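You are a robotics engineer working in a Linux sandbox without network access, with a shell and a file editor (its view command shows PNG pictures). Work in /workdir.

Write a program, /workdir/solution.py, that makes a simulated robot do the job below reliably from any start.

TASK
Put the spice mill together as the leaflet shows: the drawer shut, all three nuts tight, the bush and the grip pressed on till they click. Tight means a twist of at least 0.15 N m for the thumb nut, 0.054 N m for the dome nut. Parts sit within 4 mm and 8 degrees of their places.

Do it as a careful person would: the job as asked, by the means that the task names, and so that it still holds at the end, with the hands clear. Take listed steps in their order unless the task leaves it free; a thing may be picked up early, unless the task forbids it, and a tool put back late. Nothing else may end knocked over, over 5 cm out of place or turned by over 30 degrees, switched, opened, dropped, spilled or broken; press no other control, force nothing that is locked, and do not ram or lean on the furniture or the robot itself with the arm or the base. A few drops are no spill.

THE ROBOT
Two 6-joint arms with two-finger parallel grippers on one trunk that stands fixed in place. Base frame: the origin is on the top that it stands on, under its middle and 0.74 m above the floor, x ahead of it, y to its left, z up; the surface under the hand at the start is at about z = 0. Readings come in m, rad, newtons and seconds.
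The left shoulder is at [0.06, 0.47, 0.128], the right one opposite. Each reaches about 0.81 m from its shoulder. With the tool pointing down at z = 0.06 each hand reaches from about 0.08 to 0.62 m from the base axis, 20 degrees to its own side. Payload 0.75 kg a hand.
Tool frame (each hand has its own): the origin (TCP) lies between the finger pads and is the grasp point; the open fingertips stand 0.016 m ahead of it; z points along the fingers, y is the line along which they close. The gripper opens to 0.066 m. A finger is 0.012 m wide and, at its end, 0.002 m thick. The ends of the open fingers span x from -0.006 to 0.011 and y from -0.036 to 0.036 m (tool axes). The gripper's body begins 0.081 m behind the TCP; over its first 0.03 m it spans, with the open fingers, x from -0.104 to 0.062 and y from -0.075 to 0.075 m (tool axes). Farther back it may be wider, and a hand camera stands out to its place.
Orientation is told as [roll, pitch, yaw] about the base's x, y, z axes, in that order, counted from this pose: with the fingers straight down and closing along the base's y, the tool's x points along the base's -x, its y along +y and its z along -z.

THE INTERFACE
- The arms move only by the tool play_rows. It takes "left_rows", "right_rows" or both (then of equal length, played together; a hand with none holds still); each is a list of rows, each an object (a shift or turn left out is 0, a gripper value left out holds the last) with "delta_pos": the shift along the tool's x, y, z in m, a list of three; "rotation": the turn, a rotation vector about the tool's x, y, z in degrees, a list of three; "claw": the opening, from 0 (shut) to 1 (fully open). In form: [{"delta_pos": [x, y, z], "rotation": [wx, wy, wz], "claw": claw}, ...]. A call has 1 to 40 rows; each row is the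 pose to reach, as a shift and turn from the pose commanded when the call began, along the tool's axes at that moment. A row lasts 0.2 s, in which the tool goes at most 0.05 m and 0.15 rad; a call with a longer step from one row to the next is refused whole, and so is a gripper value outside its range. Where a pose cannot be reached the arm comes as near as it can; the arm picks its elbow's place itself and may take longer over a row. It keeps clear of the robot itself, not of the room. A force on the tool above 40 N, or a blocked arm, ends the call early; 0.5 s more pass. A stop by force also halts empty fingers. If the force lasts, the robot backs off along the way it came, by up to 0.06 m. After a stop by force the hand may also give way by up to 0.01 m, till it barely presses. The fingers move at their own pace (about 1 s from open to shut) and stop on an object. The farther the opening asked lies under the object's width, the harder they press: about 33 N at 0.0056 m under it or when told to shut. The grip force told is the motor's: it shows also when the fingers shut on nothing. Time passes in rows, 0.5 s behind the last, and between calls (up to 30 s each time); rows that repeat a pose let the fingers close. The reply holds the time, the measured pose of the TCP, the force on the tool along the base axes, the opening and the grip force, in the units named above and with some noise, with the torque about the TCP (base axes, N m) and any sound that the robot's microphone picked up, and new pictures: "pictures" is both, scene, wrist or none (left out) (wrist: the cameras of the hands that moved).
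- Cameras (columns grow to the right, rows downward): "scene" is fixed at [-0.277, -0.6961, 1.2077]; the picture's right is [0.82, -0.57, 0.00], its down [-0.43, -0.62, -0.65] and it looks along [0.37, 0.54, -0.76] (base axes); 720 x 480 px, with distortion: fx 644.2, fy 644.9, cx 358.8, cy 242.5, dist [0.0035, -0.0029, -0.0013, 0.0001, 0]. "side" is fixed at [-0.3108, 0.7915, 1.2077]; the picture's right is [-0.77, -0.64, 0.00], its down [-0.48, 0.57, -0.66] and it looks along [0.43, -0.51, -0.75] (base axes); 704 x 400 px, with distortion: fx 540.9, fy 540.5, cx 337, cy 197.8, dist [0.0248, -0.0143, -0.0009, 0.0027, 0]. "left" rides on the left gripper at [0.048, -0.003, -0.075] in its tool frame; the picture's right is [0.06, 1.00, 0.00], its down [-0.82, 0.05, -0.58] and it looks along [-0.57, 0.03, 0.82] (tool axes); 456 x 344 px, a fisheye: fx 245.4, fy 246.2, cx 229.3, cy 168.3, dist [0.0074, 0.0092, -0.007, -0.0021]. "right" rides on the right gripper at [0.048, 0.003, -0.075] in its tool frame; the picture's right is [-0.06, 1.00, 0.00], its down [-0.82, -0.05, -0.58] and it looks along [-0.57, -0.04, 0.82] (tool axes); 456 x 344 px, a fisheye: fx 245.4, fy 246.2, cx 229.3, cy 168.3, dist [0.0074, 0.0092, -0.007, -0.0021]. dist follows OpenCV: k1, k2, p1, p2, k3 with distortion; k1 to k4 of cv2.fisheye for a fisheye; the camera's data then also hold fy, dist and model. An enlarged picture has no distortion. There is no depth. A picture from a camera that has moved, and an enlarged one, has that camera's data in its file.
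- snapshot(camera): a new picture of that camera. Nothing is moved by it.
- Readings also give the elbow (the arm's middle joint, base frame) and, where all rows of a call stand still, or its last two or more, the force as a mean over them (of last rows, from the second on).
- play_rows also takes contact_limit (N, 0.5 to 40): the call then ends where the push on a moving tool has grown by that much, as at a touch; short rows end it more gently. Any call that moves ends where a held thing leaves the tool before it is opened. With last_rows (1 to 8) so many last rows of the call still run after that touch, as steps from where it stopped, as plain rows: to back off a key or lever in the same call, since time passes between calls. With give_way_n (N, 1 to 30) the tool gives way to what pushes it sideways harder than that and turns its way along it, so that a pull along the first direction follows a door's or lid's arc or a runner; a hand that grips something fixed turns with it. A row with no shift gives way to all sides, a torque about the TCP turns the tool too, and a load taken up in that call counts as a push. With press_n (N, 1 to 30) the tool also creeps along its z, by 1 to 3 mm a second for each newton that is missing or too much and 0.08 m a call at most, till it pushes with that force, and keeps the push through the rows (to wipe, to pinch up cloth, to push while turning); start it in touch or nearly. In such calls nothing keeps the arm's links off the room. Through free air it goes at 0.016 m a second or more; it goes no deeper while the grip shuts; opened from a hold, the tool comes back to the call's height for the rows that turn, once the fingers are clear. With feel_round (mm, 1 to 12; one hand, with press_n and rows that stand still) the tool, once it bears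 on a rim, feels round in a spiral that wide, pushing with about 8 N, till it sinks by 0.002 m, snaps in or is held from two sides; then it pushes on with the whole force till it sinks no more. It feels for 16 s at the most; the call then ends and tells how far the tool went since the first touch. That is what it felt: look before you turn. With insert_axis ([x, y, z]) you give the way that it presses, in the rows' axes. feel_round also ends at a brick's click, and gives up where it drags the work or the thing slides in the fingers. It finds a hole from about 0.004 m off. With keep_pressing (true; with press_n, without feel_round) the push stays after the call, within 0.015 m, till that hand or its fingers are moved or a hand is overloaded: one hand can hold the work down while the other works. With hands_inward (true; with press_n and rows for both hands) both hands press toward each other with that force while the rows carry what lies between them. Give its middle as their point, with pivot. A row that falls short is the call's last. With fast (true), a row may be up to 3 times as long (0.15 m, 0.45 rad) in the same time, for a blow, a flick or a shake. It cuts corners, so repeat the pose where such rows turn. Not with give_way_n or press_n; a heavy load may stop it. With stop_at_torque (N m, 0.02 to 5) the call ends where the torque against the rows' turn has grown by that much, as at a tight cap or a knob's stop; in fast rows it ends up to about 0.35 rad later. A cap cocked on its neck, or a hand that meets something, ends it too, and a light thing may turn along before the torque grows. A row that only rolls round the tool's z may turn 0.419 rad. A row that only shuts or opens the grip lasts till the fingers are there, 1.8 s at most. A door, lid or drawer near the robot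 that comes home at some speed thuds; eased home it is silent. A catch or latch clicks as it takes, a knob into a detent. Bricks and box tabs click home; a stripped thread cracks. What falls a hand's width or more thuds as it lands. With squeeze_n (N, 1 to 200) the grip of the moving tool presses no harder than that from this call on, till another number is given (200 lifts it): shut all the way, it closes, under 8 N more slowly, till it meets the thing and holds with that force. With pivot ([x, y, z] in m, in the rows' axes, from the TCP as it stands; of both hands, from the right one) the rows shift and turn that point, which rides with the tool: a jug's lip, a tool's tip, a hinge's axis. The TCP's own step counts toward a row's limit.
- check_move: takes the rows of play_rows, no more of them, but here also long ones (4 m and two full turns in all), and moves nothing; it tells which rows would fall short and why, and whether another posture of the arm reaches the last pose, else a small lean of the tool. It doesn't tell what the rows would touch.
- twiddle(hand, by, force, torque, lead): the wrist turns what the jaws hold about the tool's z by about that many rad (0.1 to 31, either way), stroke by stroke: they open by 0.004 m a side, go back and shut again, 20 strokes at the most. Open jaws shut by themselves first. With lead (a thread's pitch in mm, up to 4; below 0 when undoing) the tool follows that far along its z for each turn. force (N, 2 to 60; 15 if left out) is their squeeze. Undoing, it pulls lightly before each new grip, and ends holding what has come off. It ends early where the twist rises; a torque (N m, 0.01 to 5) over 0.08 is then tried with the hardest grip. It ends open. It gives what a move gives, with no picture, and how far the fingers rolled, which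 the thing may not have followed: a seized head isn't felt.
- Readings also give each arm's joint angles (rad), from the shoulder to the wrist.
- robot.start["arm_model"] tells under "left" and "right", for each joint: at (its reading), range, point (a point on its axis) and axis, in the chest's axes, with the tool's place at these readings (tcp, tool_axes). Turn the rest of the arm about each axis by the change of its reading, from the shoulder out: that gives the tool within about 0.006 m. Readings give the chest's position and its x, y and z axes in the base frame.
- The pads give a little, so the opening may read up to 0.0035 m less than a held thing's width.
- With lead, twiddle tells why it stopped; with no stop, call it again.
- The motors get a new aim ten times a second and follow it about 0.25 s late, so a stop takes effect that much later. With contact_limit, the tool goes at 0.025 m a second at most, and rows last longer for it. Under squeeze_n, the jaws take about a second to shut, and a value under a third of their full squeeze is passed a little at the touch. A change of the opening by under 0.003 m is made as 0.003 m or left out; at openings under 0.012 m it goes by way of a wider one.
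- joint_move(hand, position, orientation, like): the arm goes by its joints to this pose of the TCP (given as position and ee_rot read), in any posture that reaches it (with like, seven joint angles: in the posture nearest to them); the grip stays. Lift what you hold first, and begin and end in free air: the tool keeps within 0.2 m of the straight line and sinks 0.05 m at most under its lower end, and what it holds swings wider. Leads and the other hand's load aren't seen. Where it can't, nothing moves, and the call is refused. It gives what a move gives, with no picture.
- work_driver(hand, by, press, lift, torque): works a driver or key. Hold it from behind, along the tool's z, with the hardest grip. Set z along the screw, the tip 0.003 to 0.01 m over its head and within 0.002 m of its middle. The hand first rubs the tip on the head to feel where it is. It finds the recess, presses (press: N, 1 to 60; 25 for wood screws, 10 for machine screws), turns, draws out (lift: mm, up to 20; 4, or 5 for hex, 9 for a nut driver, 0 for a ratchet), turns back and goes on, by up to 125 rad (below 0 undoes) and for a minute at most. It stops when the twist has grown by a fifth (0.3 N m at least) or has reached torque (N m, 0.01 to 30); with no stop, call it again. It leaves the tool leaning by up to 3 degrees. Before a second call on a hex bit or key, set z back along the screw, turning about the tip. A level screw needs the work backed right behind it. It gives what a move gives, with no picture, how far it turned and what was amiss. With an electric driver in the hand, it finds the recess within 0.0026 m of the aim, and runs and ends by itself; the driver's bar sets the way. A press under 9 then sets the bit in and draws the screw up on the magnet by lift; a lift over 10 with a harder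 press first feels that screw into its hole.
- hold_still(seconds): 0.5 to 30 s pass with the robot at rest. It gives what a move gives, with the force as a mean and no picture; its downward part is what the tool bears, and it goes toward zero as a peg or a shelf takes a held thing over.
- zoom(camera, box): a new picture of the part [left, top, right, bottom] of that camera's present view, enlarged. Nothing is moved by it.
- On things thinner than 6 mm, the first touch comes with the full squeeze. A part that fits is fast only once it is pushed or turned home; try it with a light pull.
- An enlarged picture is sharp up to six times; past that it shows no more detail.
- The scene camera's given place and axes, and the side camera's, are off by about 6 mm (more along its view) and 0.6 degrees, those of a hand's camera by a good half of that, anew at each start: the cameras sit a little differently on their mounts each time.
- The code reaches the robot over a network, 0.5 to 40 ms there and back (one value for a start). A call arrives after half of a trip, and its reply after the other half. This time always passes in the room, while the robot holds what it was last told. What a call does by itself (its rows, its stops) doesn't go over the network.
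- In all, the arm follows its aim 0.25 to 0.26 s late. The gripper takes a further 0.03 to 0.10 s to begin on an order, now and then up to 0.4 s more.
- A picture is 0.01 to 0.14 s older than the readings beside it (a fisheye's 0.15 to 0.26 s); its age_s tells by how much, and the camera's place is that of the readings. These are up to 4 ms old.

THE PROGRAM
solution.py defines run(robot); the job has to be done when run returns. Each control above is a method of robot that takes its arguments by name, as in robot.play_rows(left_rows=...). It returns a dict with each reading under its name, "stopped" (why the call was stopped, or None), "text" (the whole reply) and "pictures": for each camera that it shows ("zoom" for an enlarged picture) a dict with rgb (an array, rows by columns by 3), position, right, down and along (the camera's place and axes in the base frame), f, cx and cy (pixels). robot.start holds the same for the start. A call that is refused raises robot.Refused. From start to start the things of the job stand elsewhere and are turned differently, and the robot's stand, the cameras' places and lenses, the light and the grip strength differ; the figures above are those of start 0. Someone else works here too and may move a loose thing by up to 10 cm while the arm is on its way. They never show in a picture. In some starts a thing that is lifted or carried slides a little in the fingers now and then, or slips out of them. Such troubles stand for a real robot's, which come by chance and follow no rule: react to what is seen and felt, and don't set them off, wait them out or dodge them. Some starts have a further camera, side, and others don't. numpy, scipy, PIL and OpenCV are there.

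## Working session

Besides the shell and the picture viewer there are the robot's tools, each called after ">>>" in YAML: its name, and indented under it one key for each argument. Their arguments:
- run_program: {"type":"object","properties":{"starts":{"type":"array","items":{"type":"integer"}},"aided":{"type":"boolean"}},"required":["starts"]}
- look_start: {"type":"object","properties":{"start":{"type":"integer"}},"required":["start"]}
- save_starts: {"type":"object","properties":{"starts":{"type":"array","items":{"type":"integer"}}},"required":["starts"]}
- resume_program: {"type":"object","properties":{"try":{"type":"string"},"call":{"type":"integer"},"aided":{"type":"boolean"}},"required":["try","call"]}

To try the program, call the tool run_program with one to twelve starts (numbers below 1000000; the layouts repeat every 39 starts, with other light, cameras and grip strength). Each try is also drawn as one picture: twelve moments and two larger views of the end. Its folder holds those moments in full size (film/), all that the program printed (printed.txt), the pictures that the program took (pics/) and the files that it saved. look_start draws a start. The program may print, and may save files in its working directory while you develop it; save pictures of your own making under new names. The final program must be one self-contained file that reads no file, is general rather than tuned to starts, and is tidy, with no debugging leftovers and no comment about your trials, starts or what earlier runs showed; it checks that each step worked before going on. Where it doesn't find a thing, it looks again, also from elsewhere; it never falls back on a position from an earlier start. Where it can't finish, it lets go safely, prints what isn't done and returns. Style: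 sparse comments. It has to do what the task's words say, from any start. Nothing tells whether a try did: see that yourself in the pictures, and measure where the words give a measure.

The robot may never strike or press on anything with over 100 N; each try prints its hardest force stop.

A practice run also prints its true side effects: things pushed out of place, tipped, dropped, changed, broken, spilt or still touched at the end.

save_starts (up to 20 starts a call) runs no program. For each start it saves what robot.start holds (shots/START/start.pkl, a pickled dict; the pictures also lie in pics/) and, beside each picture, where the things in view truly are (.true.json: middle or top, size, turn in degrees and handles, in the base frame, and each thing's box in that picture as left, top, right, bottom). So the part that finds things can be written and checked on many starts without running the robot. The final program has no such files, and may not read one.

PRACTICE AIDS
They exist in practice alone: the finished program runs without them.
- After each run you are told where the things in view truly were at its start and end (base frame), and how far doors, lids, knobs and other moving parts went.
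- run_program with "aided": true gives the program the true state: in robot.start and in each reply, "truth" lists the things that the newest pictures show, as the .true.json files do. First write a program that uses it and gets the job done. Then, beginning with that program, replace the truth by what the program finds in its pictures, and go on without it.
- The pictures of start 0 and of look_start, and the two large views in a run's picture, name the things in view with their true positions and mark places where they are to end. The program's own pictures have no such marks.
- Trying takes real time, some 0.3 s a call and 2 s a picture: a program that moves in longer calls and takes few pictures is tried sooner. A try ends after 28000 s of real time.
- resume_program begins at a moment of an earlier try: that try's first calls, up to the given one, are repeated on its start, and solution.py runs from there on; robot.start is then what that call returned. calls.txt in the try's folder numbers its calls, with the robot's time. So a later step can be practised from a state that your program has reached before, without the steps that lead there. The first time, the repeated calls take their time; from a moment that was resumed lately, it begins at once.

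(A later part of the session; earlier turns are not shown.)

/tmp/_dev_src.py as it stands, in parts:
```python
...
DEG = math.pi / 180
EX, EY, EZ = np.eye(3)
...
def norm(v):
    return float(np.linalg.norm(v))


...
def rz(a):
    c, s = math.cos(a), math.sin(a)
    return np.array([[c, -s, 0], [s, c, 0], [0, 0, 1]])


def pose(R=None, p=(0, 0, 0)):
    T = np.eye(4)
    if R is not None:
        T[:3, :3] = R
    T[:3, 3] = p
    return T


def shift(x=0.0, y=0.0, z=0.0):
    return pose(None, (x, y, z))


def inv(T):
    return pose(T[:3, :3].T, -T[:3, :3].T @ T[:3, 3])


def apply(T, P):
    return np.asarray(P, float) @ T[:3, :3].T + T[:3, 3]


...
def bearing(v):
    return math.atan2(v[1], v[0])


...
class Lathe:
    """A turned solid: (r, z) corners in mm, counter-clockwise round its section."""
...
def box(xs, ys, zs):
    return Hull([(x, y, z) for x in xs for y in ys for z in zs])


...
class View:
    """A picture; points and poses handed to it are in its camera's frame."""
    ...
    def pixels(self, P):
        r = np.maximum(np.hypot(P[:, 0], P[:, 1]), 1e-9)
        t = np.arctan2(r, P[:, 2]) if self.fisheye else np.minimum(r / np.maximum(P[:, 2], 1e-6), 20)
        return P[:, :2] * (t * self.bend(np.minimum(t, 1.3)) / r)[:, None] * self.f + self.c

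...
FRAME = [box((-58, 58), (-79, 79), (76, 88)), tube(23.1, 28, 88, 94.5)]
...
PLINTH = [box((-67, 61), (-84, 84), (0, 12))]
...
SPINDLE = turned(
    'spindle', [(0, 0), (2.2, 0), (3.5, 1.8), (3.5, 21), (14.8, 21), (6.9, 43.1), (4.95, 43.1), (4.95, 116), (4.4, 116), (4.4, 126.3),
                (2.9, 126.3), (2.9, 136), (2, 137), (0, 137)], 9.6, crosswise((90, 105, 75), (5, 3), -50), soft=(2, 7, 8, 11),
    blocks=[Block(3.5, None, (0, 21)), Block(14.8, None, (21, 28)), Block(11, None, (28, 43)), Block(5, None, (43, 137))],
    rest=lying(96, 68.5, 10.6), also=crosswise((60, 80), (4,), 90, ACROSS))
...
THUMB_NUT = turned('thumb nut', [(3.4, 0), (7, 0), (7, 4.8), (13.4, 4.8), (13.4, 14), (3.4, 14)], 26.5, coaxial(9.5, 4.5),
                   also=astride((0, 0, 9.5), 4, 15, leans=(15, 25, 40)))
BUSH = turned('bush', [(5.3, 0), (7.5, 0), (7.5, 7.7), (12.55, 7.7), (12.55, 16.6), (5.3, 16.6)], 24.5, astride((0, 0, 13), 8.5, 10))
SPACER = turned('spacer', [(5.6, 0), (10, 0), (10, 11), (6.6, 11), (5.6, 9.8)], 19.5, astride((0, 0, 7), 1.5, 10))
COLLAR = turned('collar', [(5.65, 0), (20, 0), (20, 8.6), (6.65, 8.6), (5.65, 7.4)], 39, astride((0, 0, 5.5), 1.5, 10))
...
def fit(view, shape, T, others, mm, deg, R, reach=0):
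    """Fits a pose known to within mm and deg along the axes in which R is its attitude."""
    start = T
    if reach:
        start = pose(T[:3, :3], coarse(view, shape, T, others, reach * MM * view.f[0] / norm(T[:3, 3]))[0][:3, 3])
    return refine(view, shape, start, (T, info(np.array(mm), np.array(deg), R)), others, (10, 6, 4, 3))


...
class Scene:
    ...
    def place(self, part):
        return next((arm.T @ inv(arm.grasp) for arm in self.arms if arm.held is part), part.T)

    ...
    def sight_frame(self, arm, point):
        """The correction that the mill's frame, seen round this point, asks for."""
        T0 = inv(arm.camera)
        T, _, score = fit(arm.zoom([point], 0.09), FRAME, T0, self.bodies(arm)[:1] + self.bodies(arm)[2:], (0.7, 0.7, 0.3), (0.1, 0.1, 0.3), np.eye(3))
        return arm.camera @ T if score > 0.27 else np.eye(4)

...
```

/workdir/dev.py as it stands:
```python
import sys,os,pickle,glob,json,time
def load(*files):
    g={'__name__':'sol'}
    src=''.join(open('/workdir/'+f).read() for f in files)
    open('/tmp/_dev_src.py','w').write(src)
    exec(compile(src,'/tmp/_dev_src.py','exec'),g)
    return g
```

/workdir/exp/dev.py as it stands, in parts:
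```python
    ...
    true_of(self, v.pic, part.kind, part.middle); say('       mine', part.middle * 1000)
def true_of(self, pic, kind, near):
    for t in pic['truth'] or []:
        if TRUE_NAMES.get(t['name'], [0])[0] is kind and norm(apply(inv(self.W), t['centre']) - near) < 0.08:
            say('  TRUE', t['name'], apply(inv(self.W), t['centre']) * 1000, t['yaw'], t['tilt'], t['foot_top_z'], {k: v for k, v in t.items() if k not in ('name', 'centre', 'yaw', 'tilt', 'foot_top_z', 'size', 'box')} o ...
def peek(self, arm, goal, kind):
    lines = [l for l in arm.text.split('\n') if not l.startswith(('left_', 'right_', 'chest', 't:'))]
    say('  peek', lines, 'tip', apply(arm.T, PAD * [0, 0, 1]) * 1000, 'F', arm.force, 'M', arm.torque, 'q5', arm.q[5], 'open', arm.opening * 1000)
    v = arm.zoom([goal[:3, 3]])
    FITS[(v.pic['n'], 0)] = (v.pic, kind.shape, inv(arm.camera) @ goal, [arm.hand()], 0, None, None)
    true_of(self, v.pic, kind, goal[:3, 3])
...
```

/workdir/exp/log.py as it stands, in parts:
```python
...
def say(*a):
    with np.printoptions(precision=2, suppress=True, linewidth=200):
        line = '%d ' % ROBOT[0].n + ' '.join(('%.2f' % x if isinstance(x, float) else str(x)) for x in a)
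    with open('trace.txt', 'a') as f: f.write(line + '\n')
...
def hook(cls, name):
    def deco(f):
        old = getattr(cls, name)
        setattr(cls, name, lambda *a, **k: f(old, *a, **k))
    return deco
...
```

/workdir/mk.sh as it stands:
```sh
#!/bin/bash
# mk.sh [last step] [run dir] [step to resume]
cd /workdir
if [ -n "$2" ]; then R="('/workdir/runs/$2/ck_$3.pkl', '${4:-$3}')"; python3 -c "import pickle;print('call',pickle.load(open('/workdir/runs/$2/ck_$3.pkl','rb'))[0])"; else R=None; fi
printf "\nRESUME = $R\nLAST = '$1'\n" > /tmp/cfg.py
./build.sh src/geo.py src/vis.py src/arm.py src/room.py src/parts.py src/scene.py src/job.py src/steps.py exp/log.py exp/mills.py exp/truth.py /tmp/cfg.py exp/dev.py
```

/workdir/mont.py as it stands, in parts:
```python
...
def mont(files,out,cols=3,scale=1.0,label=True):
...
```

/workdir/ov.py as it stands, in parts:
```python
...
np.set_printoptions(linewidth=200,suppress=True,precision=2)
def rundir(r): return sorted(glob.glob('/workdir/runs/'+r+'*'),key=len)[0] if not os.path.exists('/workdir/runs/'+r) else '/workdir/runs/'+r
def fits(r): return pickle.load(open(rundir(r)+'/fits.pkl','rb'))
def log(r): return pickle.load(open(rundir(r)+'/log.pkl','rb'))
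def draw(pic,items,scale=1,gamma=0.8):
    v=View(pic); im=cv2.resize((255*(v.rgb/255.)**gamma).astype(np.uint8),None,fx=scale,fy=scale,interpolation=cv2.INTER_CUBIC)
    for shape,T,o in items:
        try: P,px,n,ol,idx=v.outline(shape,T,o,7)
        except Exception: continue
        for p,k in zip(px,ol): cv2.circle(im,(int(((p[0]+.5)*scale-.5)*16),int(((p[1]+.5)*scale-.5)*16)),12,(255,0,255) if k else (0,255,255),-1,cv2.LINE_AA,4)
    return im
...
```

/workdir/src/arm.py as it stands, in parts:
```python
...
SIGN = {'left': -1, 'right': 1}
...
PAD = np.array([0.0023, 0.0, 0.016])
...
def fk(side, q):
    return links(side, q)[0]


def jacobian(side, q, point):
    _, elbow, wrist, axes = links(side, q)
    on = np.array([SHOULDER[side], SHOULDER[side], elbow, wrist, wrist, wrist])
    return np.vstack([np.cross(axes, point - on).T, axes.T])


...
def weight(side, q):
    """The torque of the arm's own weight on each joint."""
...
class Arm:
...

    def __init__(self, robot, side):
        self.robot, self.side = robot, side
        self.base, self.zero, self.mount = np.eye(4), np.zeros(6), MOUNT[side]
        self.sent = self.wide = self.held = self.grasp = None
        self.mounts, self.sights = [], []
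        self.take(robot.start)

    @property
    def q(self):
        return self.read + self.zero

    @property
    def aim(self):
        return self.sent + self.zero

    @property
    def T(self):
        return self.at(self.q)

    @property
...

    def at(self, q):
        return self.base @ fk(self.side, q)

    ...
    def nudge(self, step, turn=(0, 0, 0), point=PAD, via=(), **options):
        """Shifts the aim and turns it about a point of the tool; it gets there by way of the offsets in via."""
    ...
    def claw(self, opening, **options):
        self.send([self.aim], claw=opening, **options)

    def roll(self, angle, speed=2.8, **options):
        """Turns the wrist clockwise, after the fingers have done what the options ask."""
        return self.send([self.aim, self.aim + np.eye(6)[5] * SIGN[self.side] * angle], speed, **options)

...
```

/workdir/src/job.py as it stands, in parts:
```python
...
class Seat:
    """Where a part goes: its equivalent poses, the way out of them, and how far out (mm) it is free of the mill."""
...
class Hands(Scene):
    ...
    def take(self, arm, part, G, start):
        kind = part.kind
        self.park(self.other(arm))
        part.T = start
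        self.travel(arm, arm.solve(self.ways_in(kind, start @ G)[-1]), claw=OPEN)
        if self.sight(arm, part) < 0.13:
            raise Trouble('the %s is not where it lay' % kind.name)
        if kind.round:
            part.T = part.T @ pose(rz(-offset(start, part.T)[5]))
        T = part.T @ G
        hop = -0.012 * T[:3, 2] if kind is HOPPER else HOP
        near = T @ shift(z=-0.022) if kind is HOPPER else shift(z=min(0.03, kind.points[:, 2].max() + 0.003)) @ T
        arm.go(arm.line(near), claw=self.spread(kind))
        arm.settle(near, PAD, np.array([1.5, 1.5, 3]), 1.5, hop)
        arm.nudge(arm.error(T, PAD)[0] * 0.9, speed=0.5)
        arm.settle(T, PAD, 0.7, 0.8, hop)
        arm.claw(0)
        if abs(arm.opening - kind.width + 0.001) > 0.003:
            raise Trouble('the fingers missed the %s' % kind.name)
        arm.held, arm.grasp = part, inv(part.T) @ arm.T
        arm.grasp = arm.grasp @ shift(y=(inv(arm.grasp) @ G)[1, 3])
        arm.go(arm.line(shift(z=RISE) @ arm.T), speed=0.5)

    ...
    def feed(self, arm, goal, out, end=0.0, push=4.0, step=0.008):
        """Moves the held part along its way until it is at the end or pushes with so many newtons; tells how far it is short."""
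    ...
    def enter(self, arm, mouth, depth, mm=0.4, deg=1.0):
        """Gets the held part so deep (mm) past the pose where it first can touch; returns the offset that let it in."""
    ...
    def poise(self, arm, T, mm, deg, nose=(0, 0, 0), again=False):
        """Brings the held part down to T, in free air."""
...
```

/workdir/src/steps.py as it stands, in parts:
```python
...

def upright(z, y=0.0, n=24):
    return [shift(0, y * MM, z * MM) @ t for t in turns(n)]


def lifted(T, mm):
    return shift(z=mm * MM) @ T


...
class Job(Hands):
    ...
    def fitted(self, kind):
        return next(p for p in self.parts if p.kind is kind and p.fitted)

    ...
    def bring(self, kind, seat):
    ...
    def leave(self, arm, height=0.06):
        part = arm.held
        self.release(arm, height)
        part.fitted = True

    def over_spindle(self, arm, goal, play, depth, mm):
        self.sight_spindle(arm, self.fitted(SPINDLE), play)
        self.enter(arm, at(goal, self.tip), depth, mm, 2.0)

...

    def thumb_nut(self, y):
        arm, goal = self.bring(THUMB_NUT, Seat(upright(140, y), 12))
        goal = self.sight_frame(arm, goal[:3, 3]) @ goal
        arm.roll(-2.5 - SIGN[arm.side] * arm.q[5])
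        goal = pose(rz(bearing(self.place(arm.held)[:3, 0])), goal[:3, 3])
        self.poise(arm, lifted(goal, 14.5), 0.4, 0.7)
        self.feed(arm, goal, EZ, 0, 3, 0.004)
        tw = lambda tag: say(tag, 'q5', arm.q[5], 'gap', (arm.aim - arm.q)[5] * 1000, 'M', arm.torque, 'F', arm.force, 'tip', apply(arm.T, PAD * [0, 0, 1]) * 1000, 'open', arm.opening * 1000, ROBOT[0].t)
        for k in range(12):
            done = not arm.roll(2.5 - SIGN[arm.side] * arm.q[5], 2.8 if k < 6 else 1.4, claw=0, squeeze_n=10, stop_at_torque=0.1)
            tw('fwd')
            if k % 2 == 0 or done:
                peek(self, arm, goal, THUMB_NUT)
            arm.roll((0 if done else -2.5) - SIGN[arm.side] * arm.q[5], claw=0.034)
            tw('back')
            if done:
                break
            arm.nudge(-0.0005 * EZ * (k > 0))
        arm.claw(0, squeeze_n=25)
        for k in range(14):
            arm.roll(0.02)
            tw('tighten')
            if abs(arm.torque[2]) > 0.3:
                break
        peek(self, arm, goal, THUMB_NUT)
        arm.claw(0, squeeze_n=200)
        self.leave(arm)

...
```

>>> resume_program:
  try: "017_start35"
  call: 213
  aided: true

```text
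start 35: the program ran to its end; ended at 347 s after 71 calls; force stops 0; side effects: none; picture: runs/020_start35/film.png
truly, at the start (base frame, m): mill drawer middle [0.216, 0.336, 0.021], turned -79.0 degrees; grinding spindle middle [0.052, 0.226, 0.01], turned -103.0 degrees; grinding ring middle [0.296, 0.453, 0.01], turned -26.0 degrees; brass hopper middle [0.342, 0.198, 0.018], turned -180.0 degrees; mill bridge middle [0.126, 0.606, 0.006], turned -165.0 degrees; spacer middle [0.333, -0.121, 0.006], turned 78.0 degrees; notched collar middle [0.196, -0.017, 0.005], turned -142.0 degrees; mill crank middle [0.25, -0.109, 0.012], turned -157.0 degrees; thumb nut middle [0.084, -0.037, 0.007], turned 41.0 degrees; thumb nut middle [0.364, -0.177, 0.007], turned 149.0 degrees; nylon bush middle [0.344, 0.05, 0.009], turned -5.0 degrees; dome nut middle [0.29, -0.306, 0.01], turned -165.0 degrees; crank grip middle [0.386, -0.08, 0.013], turned 64.0 degrees; leaflet middle [0.525, 0.265, 0.133], turned -98.0 degrees; spindle block middle [0.345, 0.35, 0.011], turned -90.0 degrees; cumin jar middle [0.615, -0.52, 0.046], turned -58.0 degrees
truly, at the end (base frame, m): mill drawer middle [0.213, 0.15, 0.033], turned -90.0 degrees; grinding spindle middle [0.235, 0.15, 0.125], turned 121.0 degrees; grinding ring middle [0.235, 0.149, 0.097], turned -167.0 degrees; brass hopper middle [0.235, 0.149, 0.112], turned -14.0 degrees; mill bridge middle [0.235, 0.149, 0.137], turned -90.0 degrees; spacer middle [0.333, -0.121, 0.006], turned 78.0 degrees; notched collar middle [0.196, -0.017, 0.005], turned -142.0 degrees; mill crank middle [0.25, -0.109, 0.012], turned -157.0 degrees; thumb nut middle [0.235, 0.212, 0.147], turned -174.0 degrees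; thumb nut middle [0.364, -0.177, 0.007], turned 149.0 degrees; nylon bush middle [0.344, 0.05, 0.009], turned -5.0 degrees; dome nut middle [0.29, -0.306, 0.01], turned -165.0 degrees; crank grip middle [0.386, -0.08, 0.013], turned 64.0 degrees; spindle block middle [0.345, 0.35, 0.011], turned -90.0 degrees; leaflet middle [0.535, 0.263, 0.133], turned -95.0 degrees; cumin jar middle [0.615, -0.52, 0.046], turned -58.0 degrees
```

```bash
cd /workdir && cut -c1-200 runs/020_start35/trace.txt | grep -v peek | tail -n +8
```

```text
231   settle True 3 [ 0.31 -1.67 -0.01] -> [-0.03  0.15 -1.01  0.13  0.18 -0.25]
234   feed 3 left 8.51 [-0.68 -0.16  8.51 -0.46  0.53  0.32] F [-1.5  1.6 12.1]
235 fwd q5 -2.50 gap -4.96 M [0.05 0.07 0.05] F [ 0.3 -1.9 -0.3] tip [  0.11  61.85 148.36] open 25.30 265.10
236   TRUE thumb nut [ -0.  62. 152.] -90.00 0 [0.145, 0.159] 
237 back q5 2.49 gap 4.56 M [0.03 0.02 0.04] F [ 0.9 -1.2  1.3] tip [  0.08  62.29 147.85] open 34.30 268.60
239 fwd q5 -2.49 gap -4.79 M [ 0.   -0.04  0.01] F [-0.5 -1.1  0.5] tip [ -0.21  62.   147.14] open 25.30 273.40
240 back q5 2.49 gap 6.61 M [-0.08  0.02 -0.01] F [ 0.  -0.6  0.5] tip [  0.18  62.97 147.04] open 34.30 277.00
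242 fwd q5 -2.50 gap -3.04 M [-0.08 -0.03 -0.02] F [-0.9 -1.2  0. ] tip [ -0.34  61.9  146.57] open 25.30 282.10
243   TRUE thumb nut [ -0.  62. 151.] 54.00 0 [0.144, 0.158] 
244 back q5 2.49 gap 10.43 M [-0.02 -0.02  0.01] F [-0.3  0.3 -0.2] tip [  0.55  63.17 146.36] open 34.30 285.60
246 fwd q5 -2.48 gap -8.72 M [ 0.01 -0.03  0.02] F [ 0.2 -0.6  0.3] tip [ -0.42  62.04 145.84] open 25.30 290.30
247 back q5 2.49 gap 5.63 M [-0.07 -0.02 -0.02] F [ 0.   0.8 -0.9] tip [  0.68  63.25 145.75] open 34.30 293.80
249 fwd q5 -2.49 gap -7.14 M [-0.06  0.04  0.  ] F [-0.9 -0.2 -0.2] tip [ -0.24  61.9  145.35] open 25.30 298.90
250   TRUE thumb nut [ -0.  62. 149.] -161.00 0 [0.142, 0.156] 
251 back q5 2.49 gap 7.32 M [-0.02  0.01  0.  ] F [ 0.7 -1.7  1.6] tip [ -0.11  62.62 145.15] open 34.30 302.40
253 fwd q5 -2.49 gap -4.23 M [-0.08 -0.1   0.02] F [ 0.3 -0.8  0.2] tip [ -0.19  61.98 144.36] open 25.30 307.20
254 back q5 2.49 gap 3.96 M [-0.09 -0.07  0.06] F [-0.5  0.9 -1.2] tip [ -0.43  63.16 144.54] open 34.30 310.80
256 fwd q5 -2.50 gap -1.78 M [-0.07 -0.05  0.04] F [ 0.6 -0.8 -0.6] tip [ -0.41  61.93 143.85] open 25.30 318.00
257   TRUE thumb nut [ -0.  62. 147.] -18.00 0 [0.14, 0.154] 
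258 back q5 2.49 gap 7.67 M [0.07 0.09 0.02] F [ 0.2 -0.3  1.1] tip [ -0.67  62.67 143.86] open 34.30 321.50
260 STOP play_rows stopped in row 17 (left hand): the torque grew by the amount asked; the commanded pose is now the measured one
261 fwd q5 -0.23 gap -1.41 M [0.04 0.02 0.01] F [-0.4  0.  -0.1] tip [ -0.67  63.18 143.45] open 25.30 327.50
262   TRUE thumb nut [ -0.  62. 147.] -173.00 0 [0.14, 0.154] 
263 back q5 -0.01 gap 4.57 M [-0.04 -0.03  0.02] F [-0.5 -0.4 -0.3] tip [ -0.65  63.18 143.58] open 34.40 328.80
265 tighten q5 -0.02 gap -4.12 M [-0.09 -0.05  0.06] F [-0.7  1.1  2. ] tip [ -0.71  63.29 143.49] open 25.30 330.90
266 tighten q5 -0.04 gap -0.99 M [-0.02 -0.03  0.05] F [-1.1  2.3  1.6] tip [ -0.71  63.47 143.49] open 25.20 331.80
267 tighten q5 -0.05 gap -9.01 M [-0.02 -0.05  0.05] F [-0.6  1.4  0.6] tip [ -0.7   63.47 143.49] open 25.10 332.70
268 tighten q5 -0.07 gap -9.96 M [ 0.07 -0.03  0.06] F [ 0.4  0.2 -1.2] tip [ -0.72  63.59 143.48] open 25.10 333.60
269 tighten q5 -0.09 gap -12.18 M [0.05 0.   0.09] F [ 0.2 -2.4  0.2] tip [ -0.71  63.59 143.48] open 25.10 334.60
270 tighten q5 -0.11 gap -14.21 M [0.08 0.04 0.13] F [ 0.5 -1.4 -0.8] tip [ -0.7   63.58 143.48] open 25.10 335.50
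271 tighten q5 -0.13 gap -14.37 M [ 0.09 -0.01  0.12] F [ 0.4 -0.9  0. ] tip [ -0.69  63.59 143.49] open 24.90 336.40
272 tighten q5 -0.15 gap -13.99 M [0.07 0.   0.12] F [-0.9 -1.6 -0.5] tip [ -0.7   63.56 143.49] open 24.90 337.30
273 tighten q5 -0.16 gap -18.61 M [0.05 0.02 0.15] F [ 0.5 -1.4  0.9] tip [ -0.69  63.56 143.5 ] open 24.90 338.20
274 tighten q5 -0.18 gap -22.50 M [ 0.04 -0.02  0.19] F [-0.4  0.2  0.4] tip [ -0.74  63.57 143.48] open 24.90 339.10
275 tighten q5 -0.20 gap -19.85 M [ 0.06 -0.02  0.21] F [-0.2  0.  -1.1] tip [ -0.72  63.58 143.48] open 24.90 340.10
276 tighten q5 -0.22 gap -19.94 M [ 0.01 -0.03  0.26] F [0.5 0.1 0.4] tip [ -0.73  63.54 143.5 ] open 25.10 341.00
277 tighten q5 -0.24 gap -24.61 M [ 0.06 -0.02  0.26] F [-0.3 -0.1  0.7] tip [ -0.73  63.56 143.49] open 25.10 341.90
278 tighten q5 -0.25 gap -28.94 M [ 0.07 -0.03  0.25] F [-0.4  0.5  1.2] tip [ -0.71  63.56 143.49] open 25.10 342.80
279   TRUE thumb nut [ -0.  62. 147.] -174.00 0 [0.14, 0.154] 
284   TRUE thumb nut [ -0.  62. 147.] -174.00 0 [0.14, 0.154] 
284        mine [ -0.51  63.86 146.26]
284 == end t 346.80
```

```bash
cd /workdir && cat > t27.py <<'E'
from ov import *
for run in ('017_start35','018_start2','020_start35'):
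  for side in ('left','right'):
    L=[l for l in log(run) if l['tag']=='move' and l['side']==side and not l['stopped']]
    if len(L)<30: continue
    tau=np.array([jacobian(side,l['read'],fk(side,l['read'])[:3,3]).T@np.r_[l['f'],l['tq']] for l in L])
    gap=np.array([l['sent']-l['read'] for l in L]); W=np.array([weight(side,l['read']) for l in L])
    out=[]
    for j in range(6):
        A=np.c_[-gap[:,j],W[:,j],np.ones(len(L))]
        x=np.linalg.lstsq(A,tau[:,j],rcond=None)[0]; r=tau[:,j]-A@x
        out.append('k%.1f g%.2f c%.2f r%.2f/%.2f'%(*x,r.std(),tau[:,j].std()))
    print(run,side,len(L),' | '.join(out))
E
python3 t27.py
```

```text
017_start35 left 152 k43.7 g0.00 c0.04 r0.24/0.37 | k65.4 g-0.23 c0.00 r1.03/1.17 | k108.8 g-0.33 c0.44 r0.58/0.88 | k21.6 g-0.48 c0.03 r0.25/0.28 | k30.6 g-0.11 c-0.19 r0.42/0.44 | k0.7 g0.11 c0.01 r0.03/0.03
018_start2 left 165 k49.7 g0.00 c0.04 r0.31/0.58 | k58.6 g-0.02 c-0.46 r0.82/0.96 | k72.5 g-0.16 c0.09 r0.65/0.86 | k29.5 g-0.40 c0.03 r0.28/0.32 | k18.8 g-1.17 c0.07 r0.41/0.50 | k-0.2 g0.07 c0.01 r0.04/0.04
020_start35 left 58 k16.6 g0.00 c-0.01 r0.19/0.19 | k51.0 g-0.09 c-0.28 r0.54/0.63 | k103.2 g-2.15 c6.37 r0.39/0.55 | k1.3 g-1.67 c0.07 r0.10/0.11 | k21.7 g2.27 c-0.12 r0.28/0.30 | k6.3 g-9.44 c0.03 r0.03/0.07
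```

```bash
cd /workdir && python3 - <<'E'
s=open('src/steps.py').read()
a=s.index('    def thumb_nut(')
s=s[:a]+'''    def start_nut(self, arm, goal, height):
        """Sets the held nut on its thread with the wrist wound back."""
        arm.roll(-STROKE - arm.wound)
        goal = pose(rz(bearing(self.place(arm.held)[:3, 0])), goal[:3, 3])
        self.poise(arm, lifted(goal, height + 3), 0.4, 0.7)
        self.feed(arm, goal, EZ, 0, 3, 0.004)

    def screw(self, arm, squeeze, twist):
        """Runs the nut down and tightens it; tells whether it took the twist."""
        wide = arm.held.kind.width + 0.008
        for k in range(14):
            if not arm.roll(STROKE - arm.wound, 2.8 if k < 5 else 1.4, claw=0, squeeze_n=10, stop_at_torque=0.1):
                arm.roll(-arm.wound, claw=wide)
                if not arm.roll(1.0, 0.35, claw=0, squeeze_n=squeeze, stop_at_torque=twist):
                    return True
            arm.roll(-STROKE - arm.wound, claw=wide)
            arm.nudge(-0.0006 * EZ)
        return False

    def thumb_nut(self, y):
        arm, goal = self.bring(THUMB_NUT, Seat(upright(140.4, y), 12))
        self.start_nut(arm, self.sight_frame(arm, goal[:3, 3]) @ goal, 11)
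        self.screw(arm, 30, 0.25)
        self.leave(arm)

    def left_nut(self):
        self.thumb_nut(62)

    def right_nut(self):
        self.thumb_nut(-62)

    def bush(self):
        arm, goal = self.bring(BUSH, Seat(upright(134.5), 59))
        goal = self.sight_frame(arm, (0, 0, 0.12)) @ goal
        self.over_spindle(arm, goal, 8, 26, 0.4)
        self.enter(arm, lifted(goal, 7.7), 2)
        for push in (5, 10, 15, 20, 25, 30):
            self.feed(arm, goal, EZ, -0.004, push)
            peek(self, arm, goal, BUSH)
        self.leave(arm, 0.075)

    def washer(self, kind, z):
        arm, goal = self.bring(kind, Seat(upright(z), 194 - z))
        self.fitted(SPINDLE).T = shift(z=0.056)
        self.over_spindle(arm, goal, 2, 16, 0.4)
        self.feed(arm, at(goal, self.tip * [1, 1, 0] + goal[:3, 3]), EZ, -0.002)
        self.leave(arm, 0.06)

    def spacer(self):
        self.washer(SPACER, 151)

    def collar(self):
        self.washer(COLLAR, 162)

    STEPS = ['drawer', 'spindle', 'ring', 'hopper', 'bridge', 'left_nut', 'right_nut', 'bush', 'spacer', 'collar']
'''
s=s.replace("def upright(","STROKE = 2.5\n\n\ndef upright(",1)
open('src/steps.py','w').write(s)
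s=open('src/arm.py').read()
s=s.replace('''    def at(self, q):''','''    @property
    def wound(self):
        return SIGN[self.side] * self.q[5]

    def at(self, q):''')
open('src/arm.py','w').write(s)
s=open('src/job.py').read()
s=s.replace("        arm.claw(0)\n","        arm.claw(0, squeeze_n=200)\n")
open('src/job.py','w').write(s)
s=open('exp/dev.py').read()
s=s.replace("def true_of(",'''@hook(Arm, 'roll')
def _(old, self, *a, **k):
    ok = old(self, *a, **k)
    if k.get('claw') == 0: say('  roll', ok, self.wound, 'M', self.torque[2], 'F', self.force, 'tip', apply(self.T, PAD * [0, 0, 1]) * 1000, self.opening * 1000)
    return ok
def true_of(''')
open('exp/dev.py','w').write(s)
E
./mk.sh x 020_start35 end right_nut
```

```text
call 284
```

>>> resume_program:
  try: "020_start35"
  call: 284
  aided: true

```text
start 35: the program ran to its end; ended at 551 s after 185 calls; force stops 3, the hardest at 43 N; side effects: none; picture: runs/021_start35/film.png
truly, at the start (base frame, m): mill drawer middle [0.216, 0.336, 0.021], turned -79.0 degrees; grinding spindle middle [0.052, 0.226, 0.01], turned -103.0 degrees; grinding ring middle [0.296, 0.453, 0.01], turned -26.0 degrees; brass hopper middle [0.342, 0.198, 0.018], turned -180.0 degrees; mill bridge middle [0.126, 0.606, 0.006], turned -165.0 degrees; spacer middle [0.333, -0.121, 0.006], turned 78.0 degrees; notched collar middle [0.196, -0.017, 0.005], turned -142.0 degrees; mill crank middle [0.25, -0.109, 0.012], turned -157.0 degrees; thumb nut middle [0.084, -0.037, 0.007], turned 41.0 degrees; thumb nut middle [0.364, -0.177, 0.007], turned 149.0 degrees; nylon bush middle [0.344, 0.05, 0.009], turned -5.0 degrees; dome nut middle [0.29, -0.306, 0.01], turned -165.0 degrees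; crank grip middle [0.386, -0.08, 0.013], turned 64.0 degrees; leaflet middle [0.525, 0.265, 0.133], turned -98.0 degrees; spindle block middle [0.345, 0.35, 0.011], turned -90.0 degrees; cumin jar middle [0.615, -0.52, 0.046], turned -58.0 degrees
truly, at the end (base frame, m): mill drawer middle [0.213, 0.15, 0.033], turned -90.0 degrees; grinding spindle middle [0.236, 0.149, 0.125], turned 123.0 degrees; grinding ring middle [0.235, 0.149, 0.097], turned -167.0 degrees; brass hopper middle [0.235, 0.149, 0.112], turned -14.0 degrees; mill bridge middle [0.236, 0.149, 0.137], turned -90.0 degrees; notched collar middle [0.236, 0.149, 0.167], turned -121.0 degrees; mill crank middle [0.25, -0.109, 0.012], turned -157.0 degrees; thumb nut middle [0.235, 0.212, 0.147], turned -174.0 degrees; thumb nut middle [0.235, 0.088, 0.15], turned -33.0 degrees; nylon bush middle [0.236, 0.149, 0.143], turned 30.0 degrees; dome nut middle [0.29, -0.306, 0.01], turned -165.0 degrees; crank grip middle [0.386, -0.08, 0.013], turned 64.0 degrees; spindle block middle [0.345, 0.35, 0.011], turned -90.0 degrees; leaflet middle [0.535, 0.263, 0.133], turned -95.0 degrees; cumin jar middle [0.615, -0.52, 0.046], turned -58.0 degrees; oregano jar middle [0.625, -0.41, 0.046], turned -76.0 degrees
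```

```bash
cd /workdir && cut -c1-170 runs/021_start35/trace.txt | grep -v "settle True"
```

```text
284 == right_nut t 346.80
284   plan thumb nut 3.0s right relay 0.00 [ 129. -327.] [-118.57 -208.75] lean [0, 0]
287   sight thumb nut 0.47 [ 0.75 -1.11 -0.01 -0.    0.   -1.55]
298   feed 1 left 3.12 [-1.12 -0.39  2.12  0.3  -0.01  0.15] F [-1.9 -2.8 11. ]
302   TRUE thumb nut [-119. -210.    7.] 0.00 0 [0.0, 0.014] 
302        mine [-119.69 -209.17    9.12]
302   plan thumb nut 0.6s left final 0.00 [-119.69 -209.14] [  0. -62.] lean [0, 0]
305   sight thumb nut 0.53 [ 1.59 -1.49 -0.    0.   -0.   -0.66]
316   hold 0.57 open 24.80 [ 0.13  0.29 -0.01 -0.13  0.17  0.  ]
317   frame 0.68 [ 0.59  0.14 -0.04] [-0.01  0.02  0.1 ]
325   feed 3 left 5.75 [ 0.47  0.45  5.75  0.    0.09 -0.12] F [-1.4  2.3 13.3]
326   roll True 2.50 M 0.00 F [-1.7  1.4  8.6] tip [ -1.07 -61.71 146.94] 25.20
329   roll True 2.49 M 0.03 F [ 0.4 -2.6  3.7] tip [ -0.27 -62.   141.13] 25.30
332   roll True 2.48 M 0.02 F [ 0.1 -1.9  0.6] tip [ -0.07 -61.76 139.55] 25.20
335   roll True 2.49 M 0.06 F [-0.7 -1.3  0.8] tip [ -0.59 -61.74 139.55] 25.20
338 STOP play_rows stopped in row 4 (left hand): the torque grew by the amount asked; the commanded pose is now the measured one
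339   roll False -1.88 M 0.03 F [ 0.5 -1.9  0.1] tip [ -2.11 -64.18 138.99] 25.30
340 STOP play_rows stopped in row 6 (left hand): the force on the tool passed its limit at 40 N (the readings are from after the stop); the commanded pose is now the meas
342 STOP play_rows stopped in row 4 (left hand): the torque grew by the amount asked; the commanded pose is now the measured one
343   roll False -0.54 M -0.01 F [-0.9 -0.2 -0.5] tip [-15.42 -51.   139.27] 12.60
347   TRUE thumb nut [ -0. -62. 150.] -33.00 0 [0.143, 0.157] 
347        mine [-15.82 -50.52 144.02]
347 == bush t 448.90
347   plan bush 0.9s left final 0.09 [ 109. -100.] [0. 0.] lean [10, 10]
350   sight bush 0.59 [ 0.42  1.18  0.01  0.01 -0.01 -0.52]
360   hold 0.37 open 23.80 [ 0.52  0.11  0.18  0.04  0.03 -0.  ]
361   frame 0.66 [ 0.43  0.59 -0.12] [-0.01  0.01  0.1 ]
362   tip 0.33 [  0.76   0.51 193.  ]
362   enter [  0.76   0.51 193.  ]
371   feed 5 left -0.68 [ -0.94  -0.09 -26.68  -0.03  -0.47   0.11] F [-0.1 -0.5  3. ]
371   enter [  0.43   0.59 142.08]
376   feed 2 left 0.13 [ 2.58 -0.49 -1.87 -0.02 -0.97 -0.29] F [ 2.3 -3.8 10. ]
378   feed 2 left 5.03 [ 2.97 -0.51  1.03  0.   -1.89 -0.33] F [ 0.7 -1.3 17.2]
378   peek ["left joints allow a turn about the tool's z of: [2.967, -2.967]", 'stops so far: 1, the hardest at 40 N'] tip [  2.26  -3.96 144.55] F [ 0.7 -1.3 17.2] M [0.
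379   TRUE nylon bush [  1.  -1. 144.] 30.00 1 [0.135, 0.152] 
380     heard: snap
381   feed 2 left 3.96 [ 3.19 -0.28 -0.04  0.   -2.66 -0.32] F [-3.8  3.1 30.8]
381   peek ["left joints allow a turn about the tool's z of: [2.967, -2.967]", 'stops so far: 1, the hardest at 40 N'] tip [  2.51  -3.93 143.51] F [-3.8  3.1 30.8] M [ 0
382   TRUE nylon bush [  1.  -1. 143.] 30.00 0 [0.134, 0.151] 
384 STOP play_rows stopped in row 1 (left hand): the force on the tool passed its limit at 43 N (the readings are from after the stop); the commanded pose is now the meas
385   feed 3 left 4.00 [ 3.32 -0.41  0.28 -0.04 -3.79 -0.35] F [ 0.3 -0.8 -1.4]
385   peek ['stops so far: 2, the hardest at 43 N'] tip [  2.37  -3.95 143.86] F [ 0.3 -0.8 -1.4] M [ 0.07 -0.11  0.02] q5 0.02 open 23.80
386   TRUE nylon bush [  1.  -1. 143.] 30.00 0 [0.134, 0.151] 
391   feed 5 left 4.31 [ 3.68 -0.29  0.31 -0.07 -6.46 -0.3 ] F [-0.1  0.5 19.1]
391   peek ["left joints allow a turn about the tool's z of: [2.967, -2.967]", 'stops so far: 2, the hardest at 43 N'] tip [  2.45  -3.82 143.95] F [-0.1  0.5 19.1] M [0.
392   TRUE nylon bush [  1.  -1. 143.] 30.00 0 [0.134, 0.151] 
397 STOP play_rows stopped in row 1 (left hand): the force on the tool passed its limit at 40 N (the readings are from after the stop); the commanded pose is now the meas
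398   feed 6 left 4.69 [ 4.46 -0.31  0.93  0.04 -9.66 -0.59] F [ 0.4 -0.7 -1.3]
398   peek ['stops so far: 3, the hardest at 43 N'] tip [  2.54  -4.07 144.62] F [ 0.4 -0.7 -1.3] M [ 0.05 -0.05  0.01] q5 0.02 open 23.80
399   TRUE nylon bush [  1.  -1. 143.] 30.00 0 [0.134, 0.151] 
410   feed 11 left 5.66 [  5.28  -0.47   1.65  -0.07 -16.72  -0.7 ] F [  6.6 -14.9  30.5]
410   peek ["left joints allow a turn about the tool's z of: [2.967, -2.967]", 'stops so far: 3, the hardest at 43 N'] tip [  2.25  -3.85 145.35] F [  6.6 -14.9  30.5] M 
411   TRUE nylon bush [  1.  -1. 143.] 30.00 0 [0.134, 0.151] 
415   TRUE nylon bush [  1.  -1. 143.] 30.00 0 [0.134, 0.151] 
415        mine [  1.5   -2.13 143.98]
415 == spacer t 499.90
415   plan spacer 0.7s left final 2.08 [  98. -271.] [0. 0.] lean [30, 30]
418   sight spacer 0.42 [ 0.42  1.43  0.   -0.    0.02 -0.11]
425   hold 0.49 open 18.30 [ 0.42  0.24  0.29 -0.09  0.75 -0.  ]
426   tip 0.25 [  0.23   0.12 193.  ]
426   enter [  0.23   0.12 193.  ]
437   feed 3 left -0.65 [  0.26   0.47 -16.65  -0.19   0.24   0.08] F [-0.3  0.2  0.5]
441   feed 4 left 2.84 [ 1.88  0.85  0.84 -0.18 -0.63  0.29] F [-1.4  1.9 10.9]
445   TRUE spacer [  1.  -1. 157.] 88.00 0 [0.151, 0.162] 
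445        mine [  1.9   -1.02 157.34]
445 == collar t 527.50
445   plan collar 1.0s left final 0.02 [ -39. -167.] [0. 0.] lean [10, 10]
448   sight collar 0.47 [ 2.24 -0.18  0.01 -0.01 -0.    0.77]
455   hold 0.38 open 38.90 [-0.84  0.23  0.01 -0.02 -0.75  0.  ]
456   tip 0.16 [  0.73  -0.58 193.01]
456   enter [  0.73  -0.58 193.01]
462   feed 3 left -2.45 [  0.37   0.27 -18.45   0.24   0.12  -0.2 ] F [ 1.  -1.   0.6]
465   feed 3 left 2.35 [ 1.39  0.16  0.35  0.16 -0.71 -0.12] F [-1.1  2.  15.2]
469   TRUE notched collar [  1.  -1. 167.] -121.00 0 [0.162, 0.171] 
469        mine [  1.53  -1.66 166.65]
469 == end t 551.50
```

```bash
cd /workdir && python3 - <<'E'
from ov import *
F=fits('021_start35'); ims=[]
for n in (415,426,445,456,469):
    f=[f for k,f in F.items() if k[0]==n][0]; v=View(f[0])
    T=f[2]; 
    top = apply(T,[(0,0,0.125)]) if f[1][0].pr[:,1].max()>0.1 else apply(T,[(0,0,{415:0.04,445:0.027,469:0.015}[n])])
    c=v.pixels(top)[0]; sc=v.f[0]/norm(top[0])/1000; h=int(22*sc)
    im=cv2.getRectSubPix(v.rgb,(2*h,2*h),tuple(c)); ims.append(cv2.resize(im,(400,400),interpolation=cv2.INTER_CUBIC)); print(n,sc)
mont(ims,'v/a.png',3,1,False)
E
```

```text
415 3.1223711164919807
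426 4.228150229118091
445 2.794322214616158
456 4.243593829025571
469 2.6858202997350755
```

View /workdir/v/a.png

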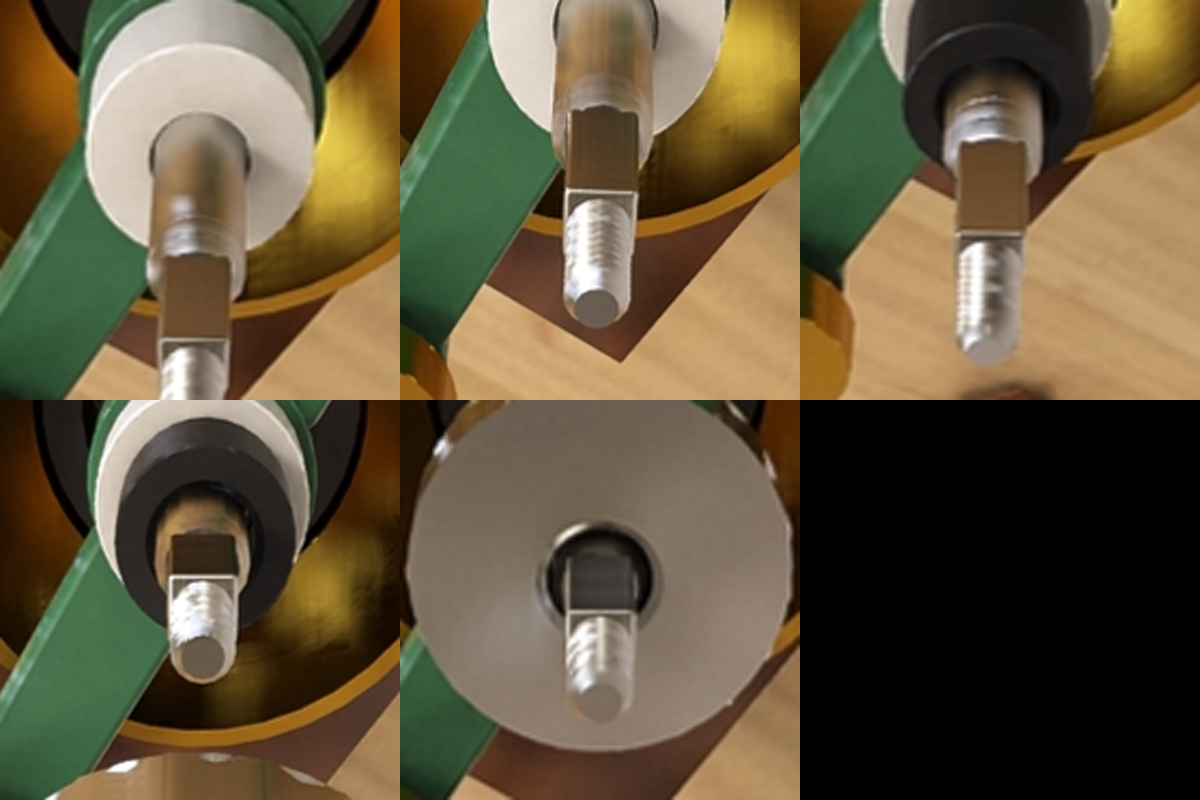

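```bash
cd /workdir && cat > t28.py <<'E'
from ov import *
TOP=[box((-3.5,3.5),(-3.5,3.5),(172,182.3)),Lathe([(0,182),(2.9,182),(2.9,192),(2,193),(0,193)],soft=(3,))]
F=fits('021_start35'); ims=[]
Ls=log('021_start35')
for n in (362,415,426,445,456,469):
    f=[f for k,f in F.items() if k[0]==n][0]; v=View(f[0])
    C=[T for s,T in f[3] if len(s)==len(FRAME+PLINTH)][0]
    res=[]
    for a in np.arange(0,90,10):
        T0=C@shift(0.0005,-0.0005)@pose(rz(a*DEG))
        M=shift(z=0.183); sh=[box((-3.5,3.5),(-3.5,3.5),(-11,-0.7)),Lathe([(0,-1),(2.9,-1),(2.9,9),(2,10),(0,10)],soft=(3,))]
        T,H,s=fit(v,sh,T0@M,f[3][:1],(1.5,1.5,0.7),(0.3,0.3,8),np.eye(3),2)
        res.append((s,bearing((inv(C)@T)[:3,0])/DEG%90,(inv(C)@T)[:3,3]*1000,T))
    res.sort(key=lambda r:-r[0]); print(n,[(round(r[0],2),round(r[1])) for r in res],res[0][2])
    im=draw(f[0],[(sh,res[0][3],())],2); c=(v.pixels(res[0][3][None,:3,3])[0]*2); ims.append(cv2.getRectSubPix(im,(260,260),tuple(c)))
mont(ims,'v/a.png',6,1,False)
E
python3 t28.py
```

```text
362 [(np.float64(0.28), 32), (np.float64(0.28), 23), (np.float64(0.28), 43), (np.float64(0.27), 36), (np.float64(0.24), 61), (np.float64(0.22), 82), (np.float64(0.21), 69), (np.float64(0.2), 20), (np.float64(0.15), 6)] [  0.95  -0.14 182.98]
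415 [(np.float64(0.29), 33), (np.float64(0.25), 37), (np.float64(0.21), 25), (np.float64(0.18), 41), (np.float64(0.18), 59), (np.float64(0.18), 16), (np.float64(0.17), 69), (np.float64(0.16), 2), (np.float64(0.11), 81)] [  1.18  -1.42 183.25]
426 [(np.float64(0.31), 35), (np.float64(0.29), 32), (np.float64(0.25), 26), (np.float64(0.23), 24), (np.float64(0.2), 44), (np.float64(0.16), 2), (np.float64(0.15), 81), (np.float64(0.15), 70), (np.float64(0.11), 60)] [  1.14  -1.05 183.13]
445 [(np.float64(0.28), 30), (np.float64(0.25), 26), (np.float64(0.22), 36), (np.float64(0.2), 0), (np.float64(0.19), 11), (np.float64(0.19), 45), (np.float64(0.18), 71), (np.float64(0.18), 77), (np.float64(0.13), 58)] [  1.27  -1.51 183.28]
456 [(np.float64(0.31), 83), (np.float64(0.26), 36), (np.float64(0.24), 40), (np.float64(0.23), 23), (np.float64(0.23), 33), (np.float64(0.21), 74), (np.float64(0.19), 53), (np.float64(0.17), 7), (np.float64(0.13), 5)] [ -1.02   1.82 182.82]
469 [(np.float64(0.32), 19), (np.float64(0.3), 59), (np.float64(0.26), 12), (np.float64(0.25), 51), (np.float64(0.23), 69), (np.float64(0.23), 78), (np.float64(0.22), 45), (np.float64(0.21), 32), (np.float64(0.2), 1)] [  1.73  -0.81 183.1 ]
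```

View /workdir/v/a.png

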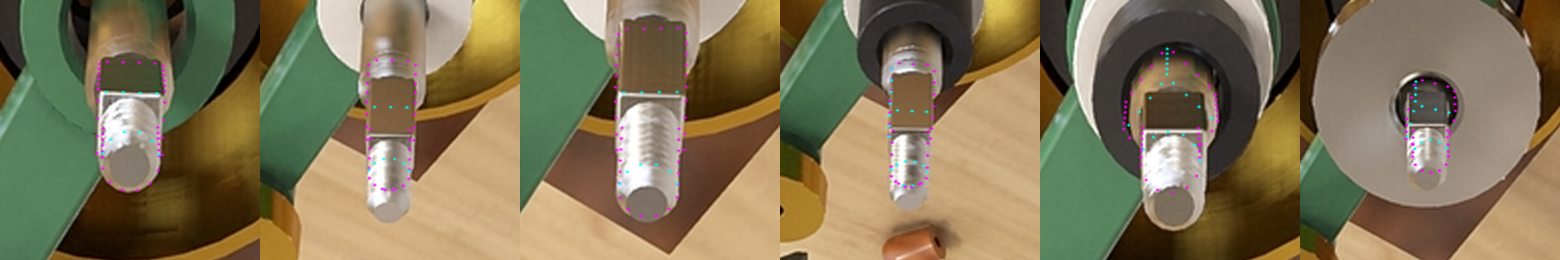

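```bash
cd /workdir && cat > t28.py <<'E'
from ov import *
F=fits('021_start35'); V=[]
for n in (362,415,426,445,456,469):
    f=[f for k,f in F.items() if k[0]==n][0]
    V.append((View(f[0]),[T for s,T in f[3] if len(s)==len(FRAME+PLINTH)][0],f[3][:1]))
def shape(d):
    w,lo,hi,r,rt,c=d
    return [box((-w,w),(-w,w),(-lo,0)),Lathe([(0,-0.2),(r,-0.2),(r,hi-c),(rt,hi),(0,hi)],soft=(2,))]
def best(v,C,o,sh,yaws,T=None):
    return max((fit(v,sh,C@shift(0.001,-0.001,0.183)@pose(rz(a*DEG)),o,(1.5,1.5,0.7),(0.3,0.3,8 if len(yaws)>1 else 0.3),np.eye(3),4) for a in yaws),key=lambda r:r[2])
def score(d):
    sh=shape(d); return np.mean([best(*v,sh,[33])[2] for v in V])
d=np.array([3.5,11.5,11,2.9,2,1]); s=score(d)
for step in (1,1,0.5,0.5):
    for i,k in enumerate((0.15,1,0.7,0.15,0.2,0.4)):
        for sg in (1,-1):
            e=d.copy(); e[i]+=sg*step*k; t=score(e)
            if t>s: d,s=e,t
    print(d,s)
ims=[]; sh=shape(d)
for v,C,o in V:
    T,H,s=best(v,C,o,sh,np.arange(0,90,10)); W=inv(C)@T; print(round(s,2),round(bearing(W[:3,0])/DEG%90),W[:3,3]*1000)
    im=draw(v.pic,[(sh,T,())],2); c=(v.pixels(T[None,:3,3])[0]*2); ims.append(cv2.getRectSubPix(im,(240,240),tuple(c)))
mont(ims,'v/a.png',6,1,False)
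E
python3 t28.py
```

```text
[ 3.65 11.5  10.3   3.05  2.    1.4 ] 0.30383254561267903
[ 3.65 12.5   9.6   3.2   2.2   1.  ] 0.3283778529985865
[ 3.57 12.5   9.95  3.2   2.2   1.  ] 0.3333061092958464
[ 3.5  12.    9.95  3.27  2.1   1.  ] 0.3539112766955003
0.42 31 [  0.71  -0.03 182.88]Traceback (most recent call last):
  File "/workdir/t28.py", line 23, in <module>
    im=draw(v.pic,[(sh,T,())],2); c=(v.pixels(T[None,:3,3])[0]*2); ims.append(cv2.getRectSubPix(im,(240,240),tuple(c)))
            ^^^^^
AttributeError: 'View' object has no attribute 'pic'
```

View /workdir/v/a.png

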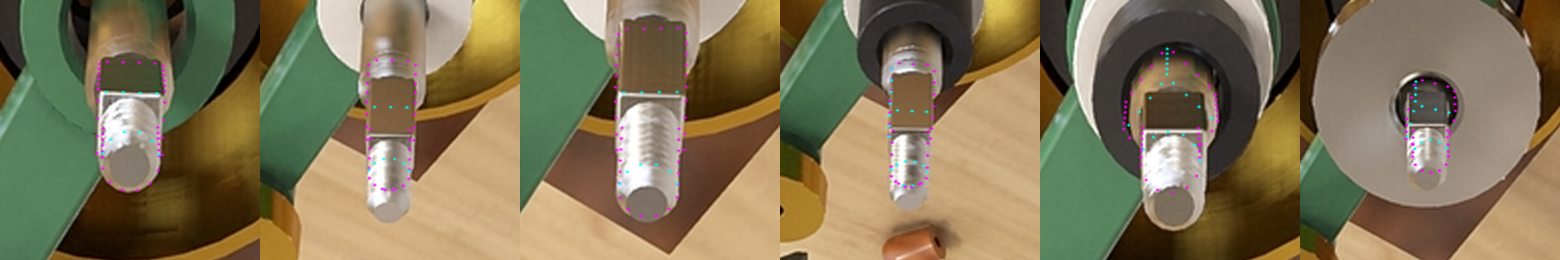

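```bash
cd /workdir && cat >> /tmp/patch.txt <<'E'
E
python3 - <<'E'
s=open('ov.py').read()
s=s.replace("def rundir(","_vi=View.__init__\ndef _vinit(self,pic): _vi(self,pic); self.pic=pic\nView.__init__=_vinit\ndef rundir(",1)
open('ov.py','w').write(s)
s=open('t28.py').read()
s=s.replace("d=np.array([3.5,11.5,11,2.9,2,1])","d=np.array([3.5,12,10,3.1,2.1,1])").replace("for step in (1,1,0.5,0.5):","for step in ():")
open('t28.py','w').write(s)
E
python3 t28.py
```

```text
0.37 33 [  0.79  -0.04 182.96]
0.32 36 [  2.3   -2.99 183.48]
0.38 32 [  0.93  -0.98 182.9 ]
0.34 32 [  2.43  -3.14 183.55]
0.35 38 [  1.22  -0.78 183.08]
0.26 38 [  1.8   -1.98 183.15]
```

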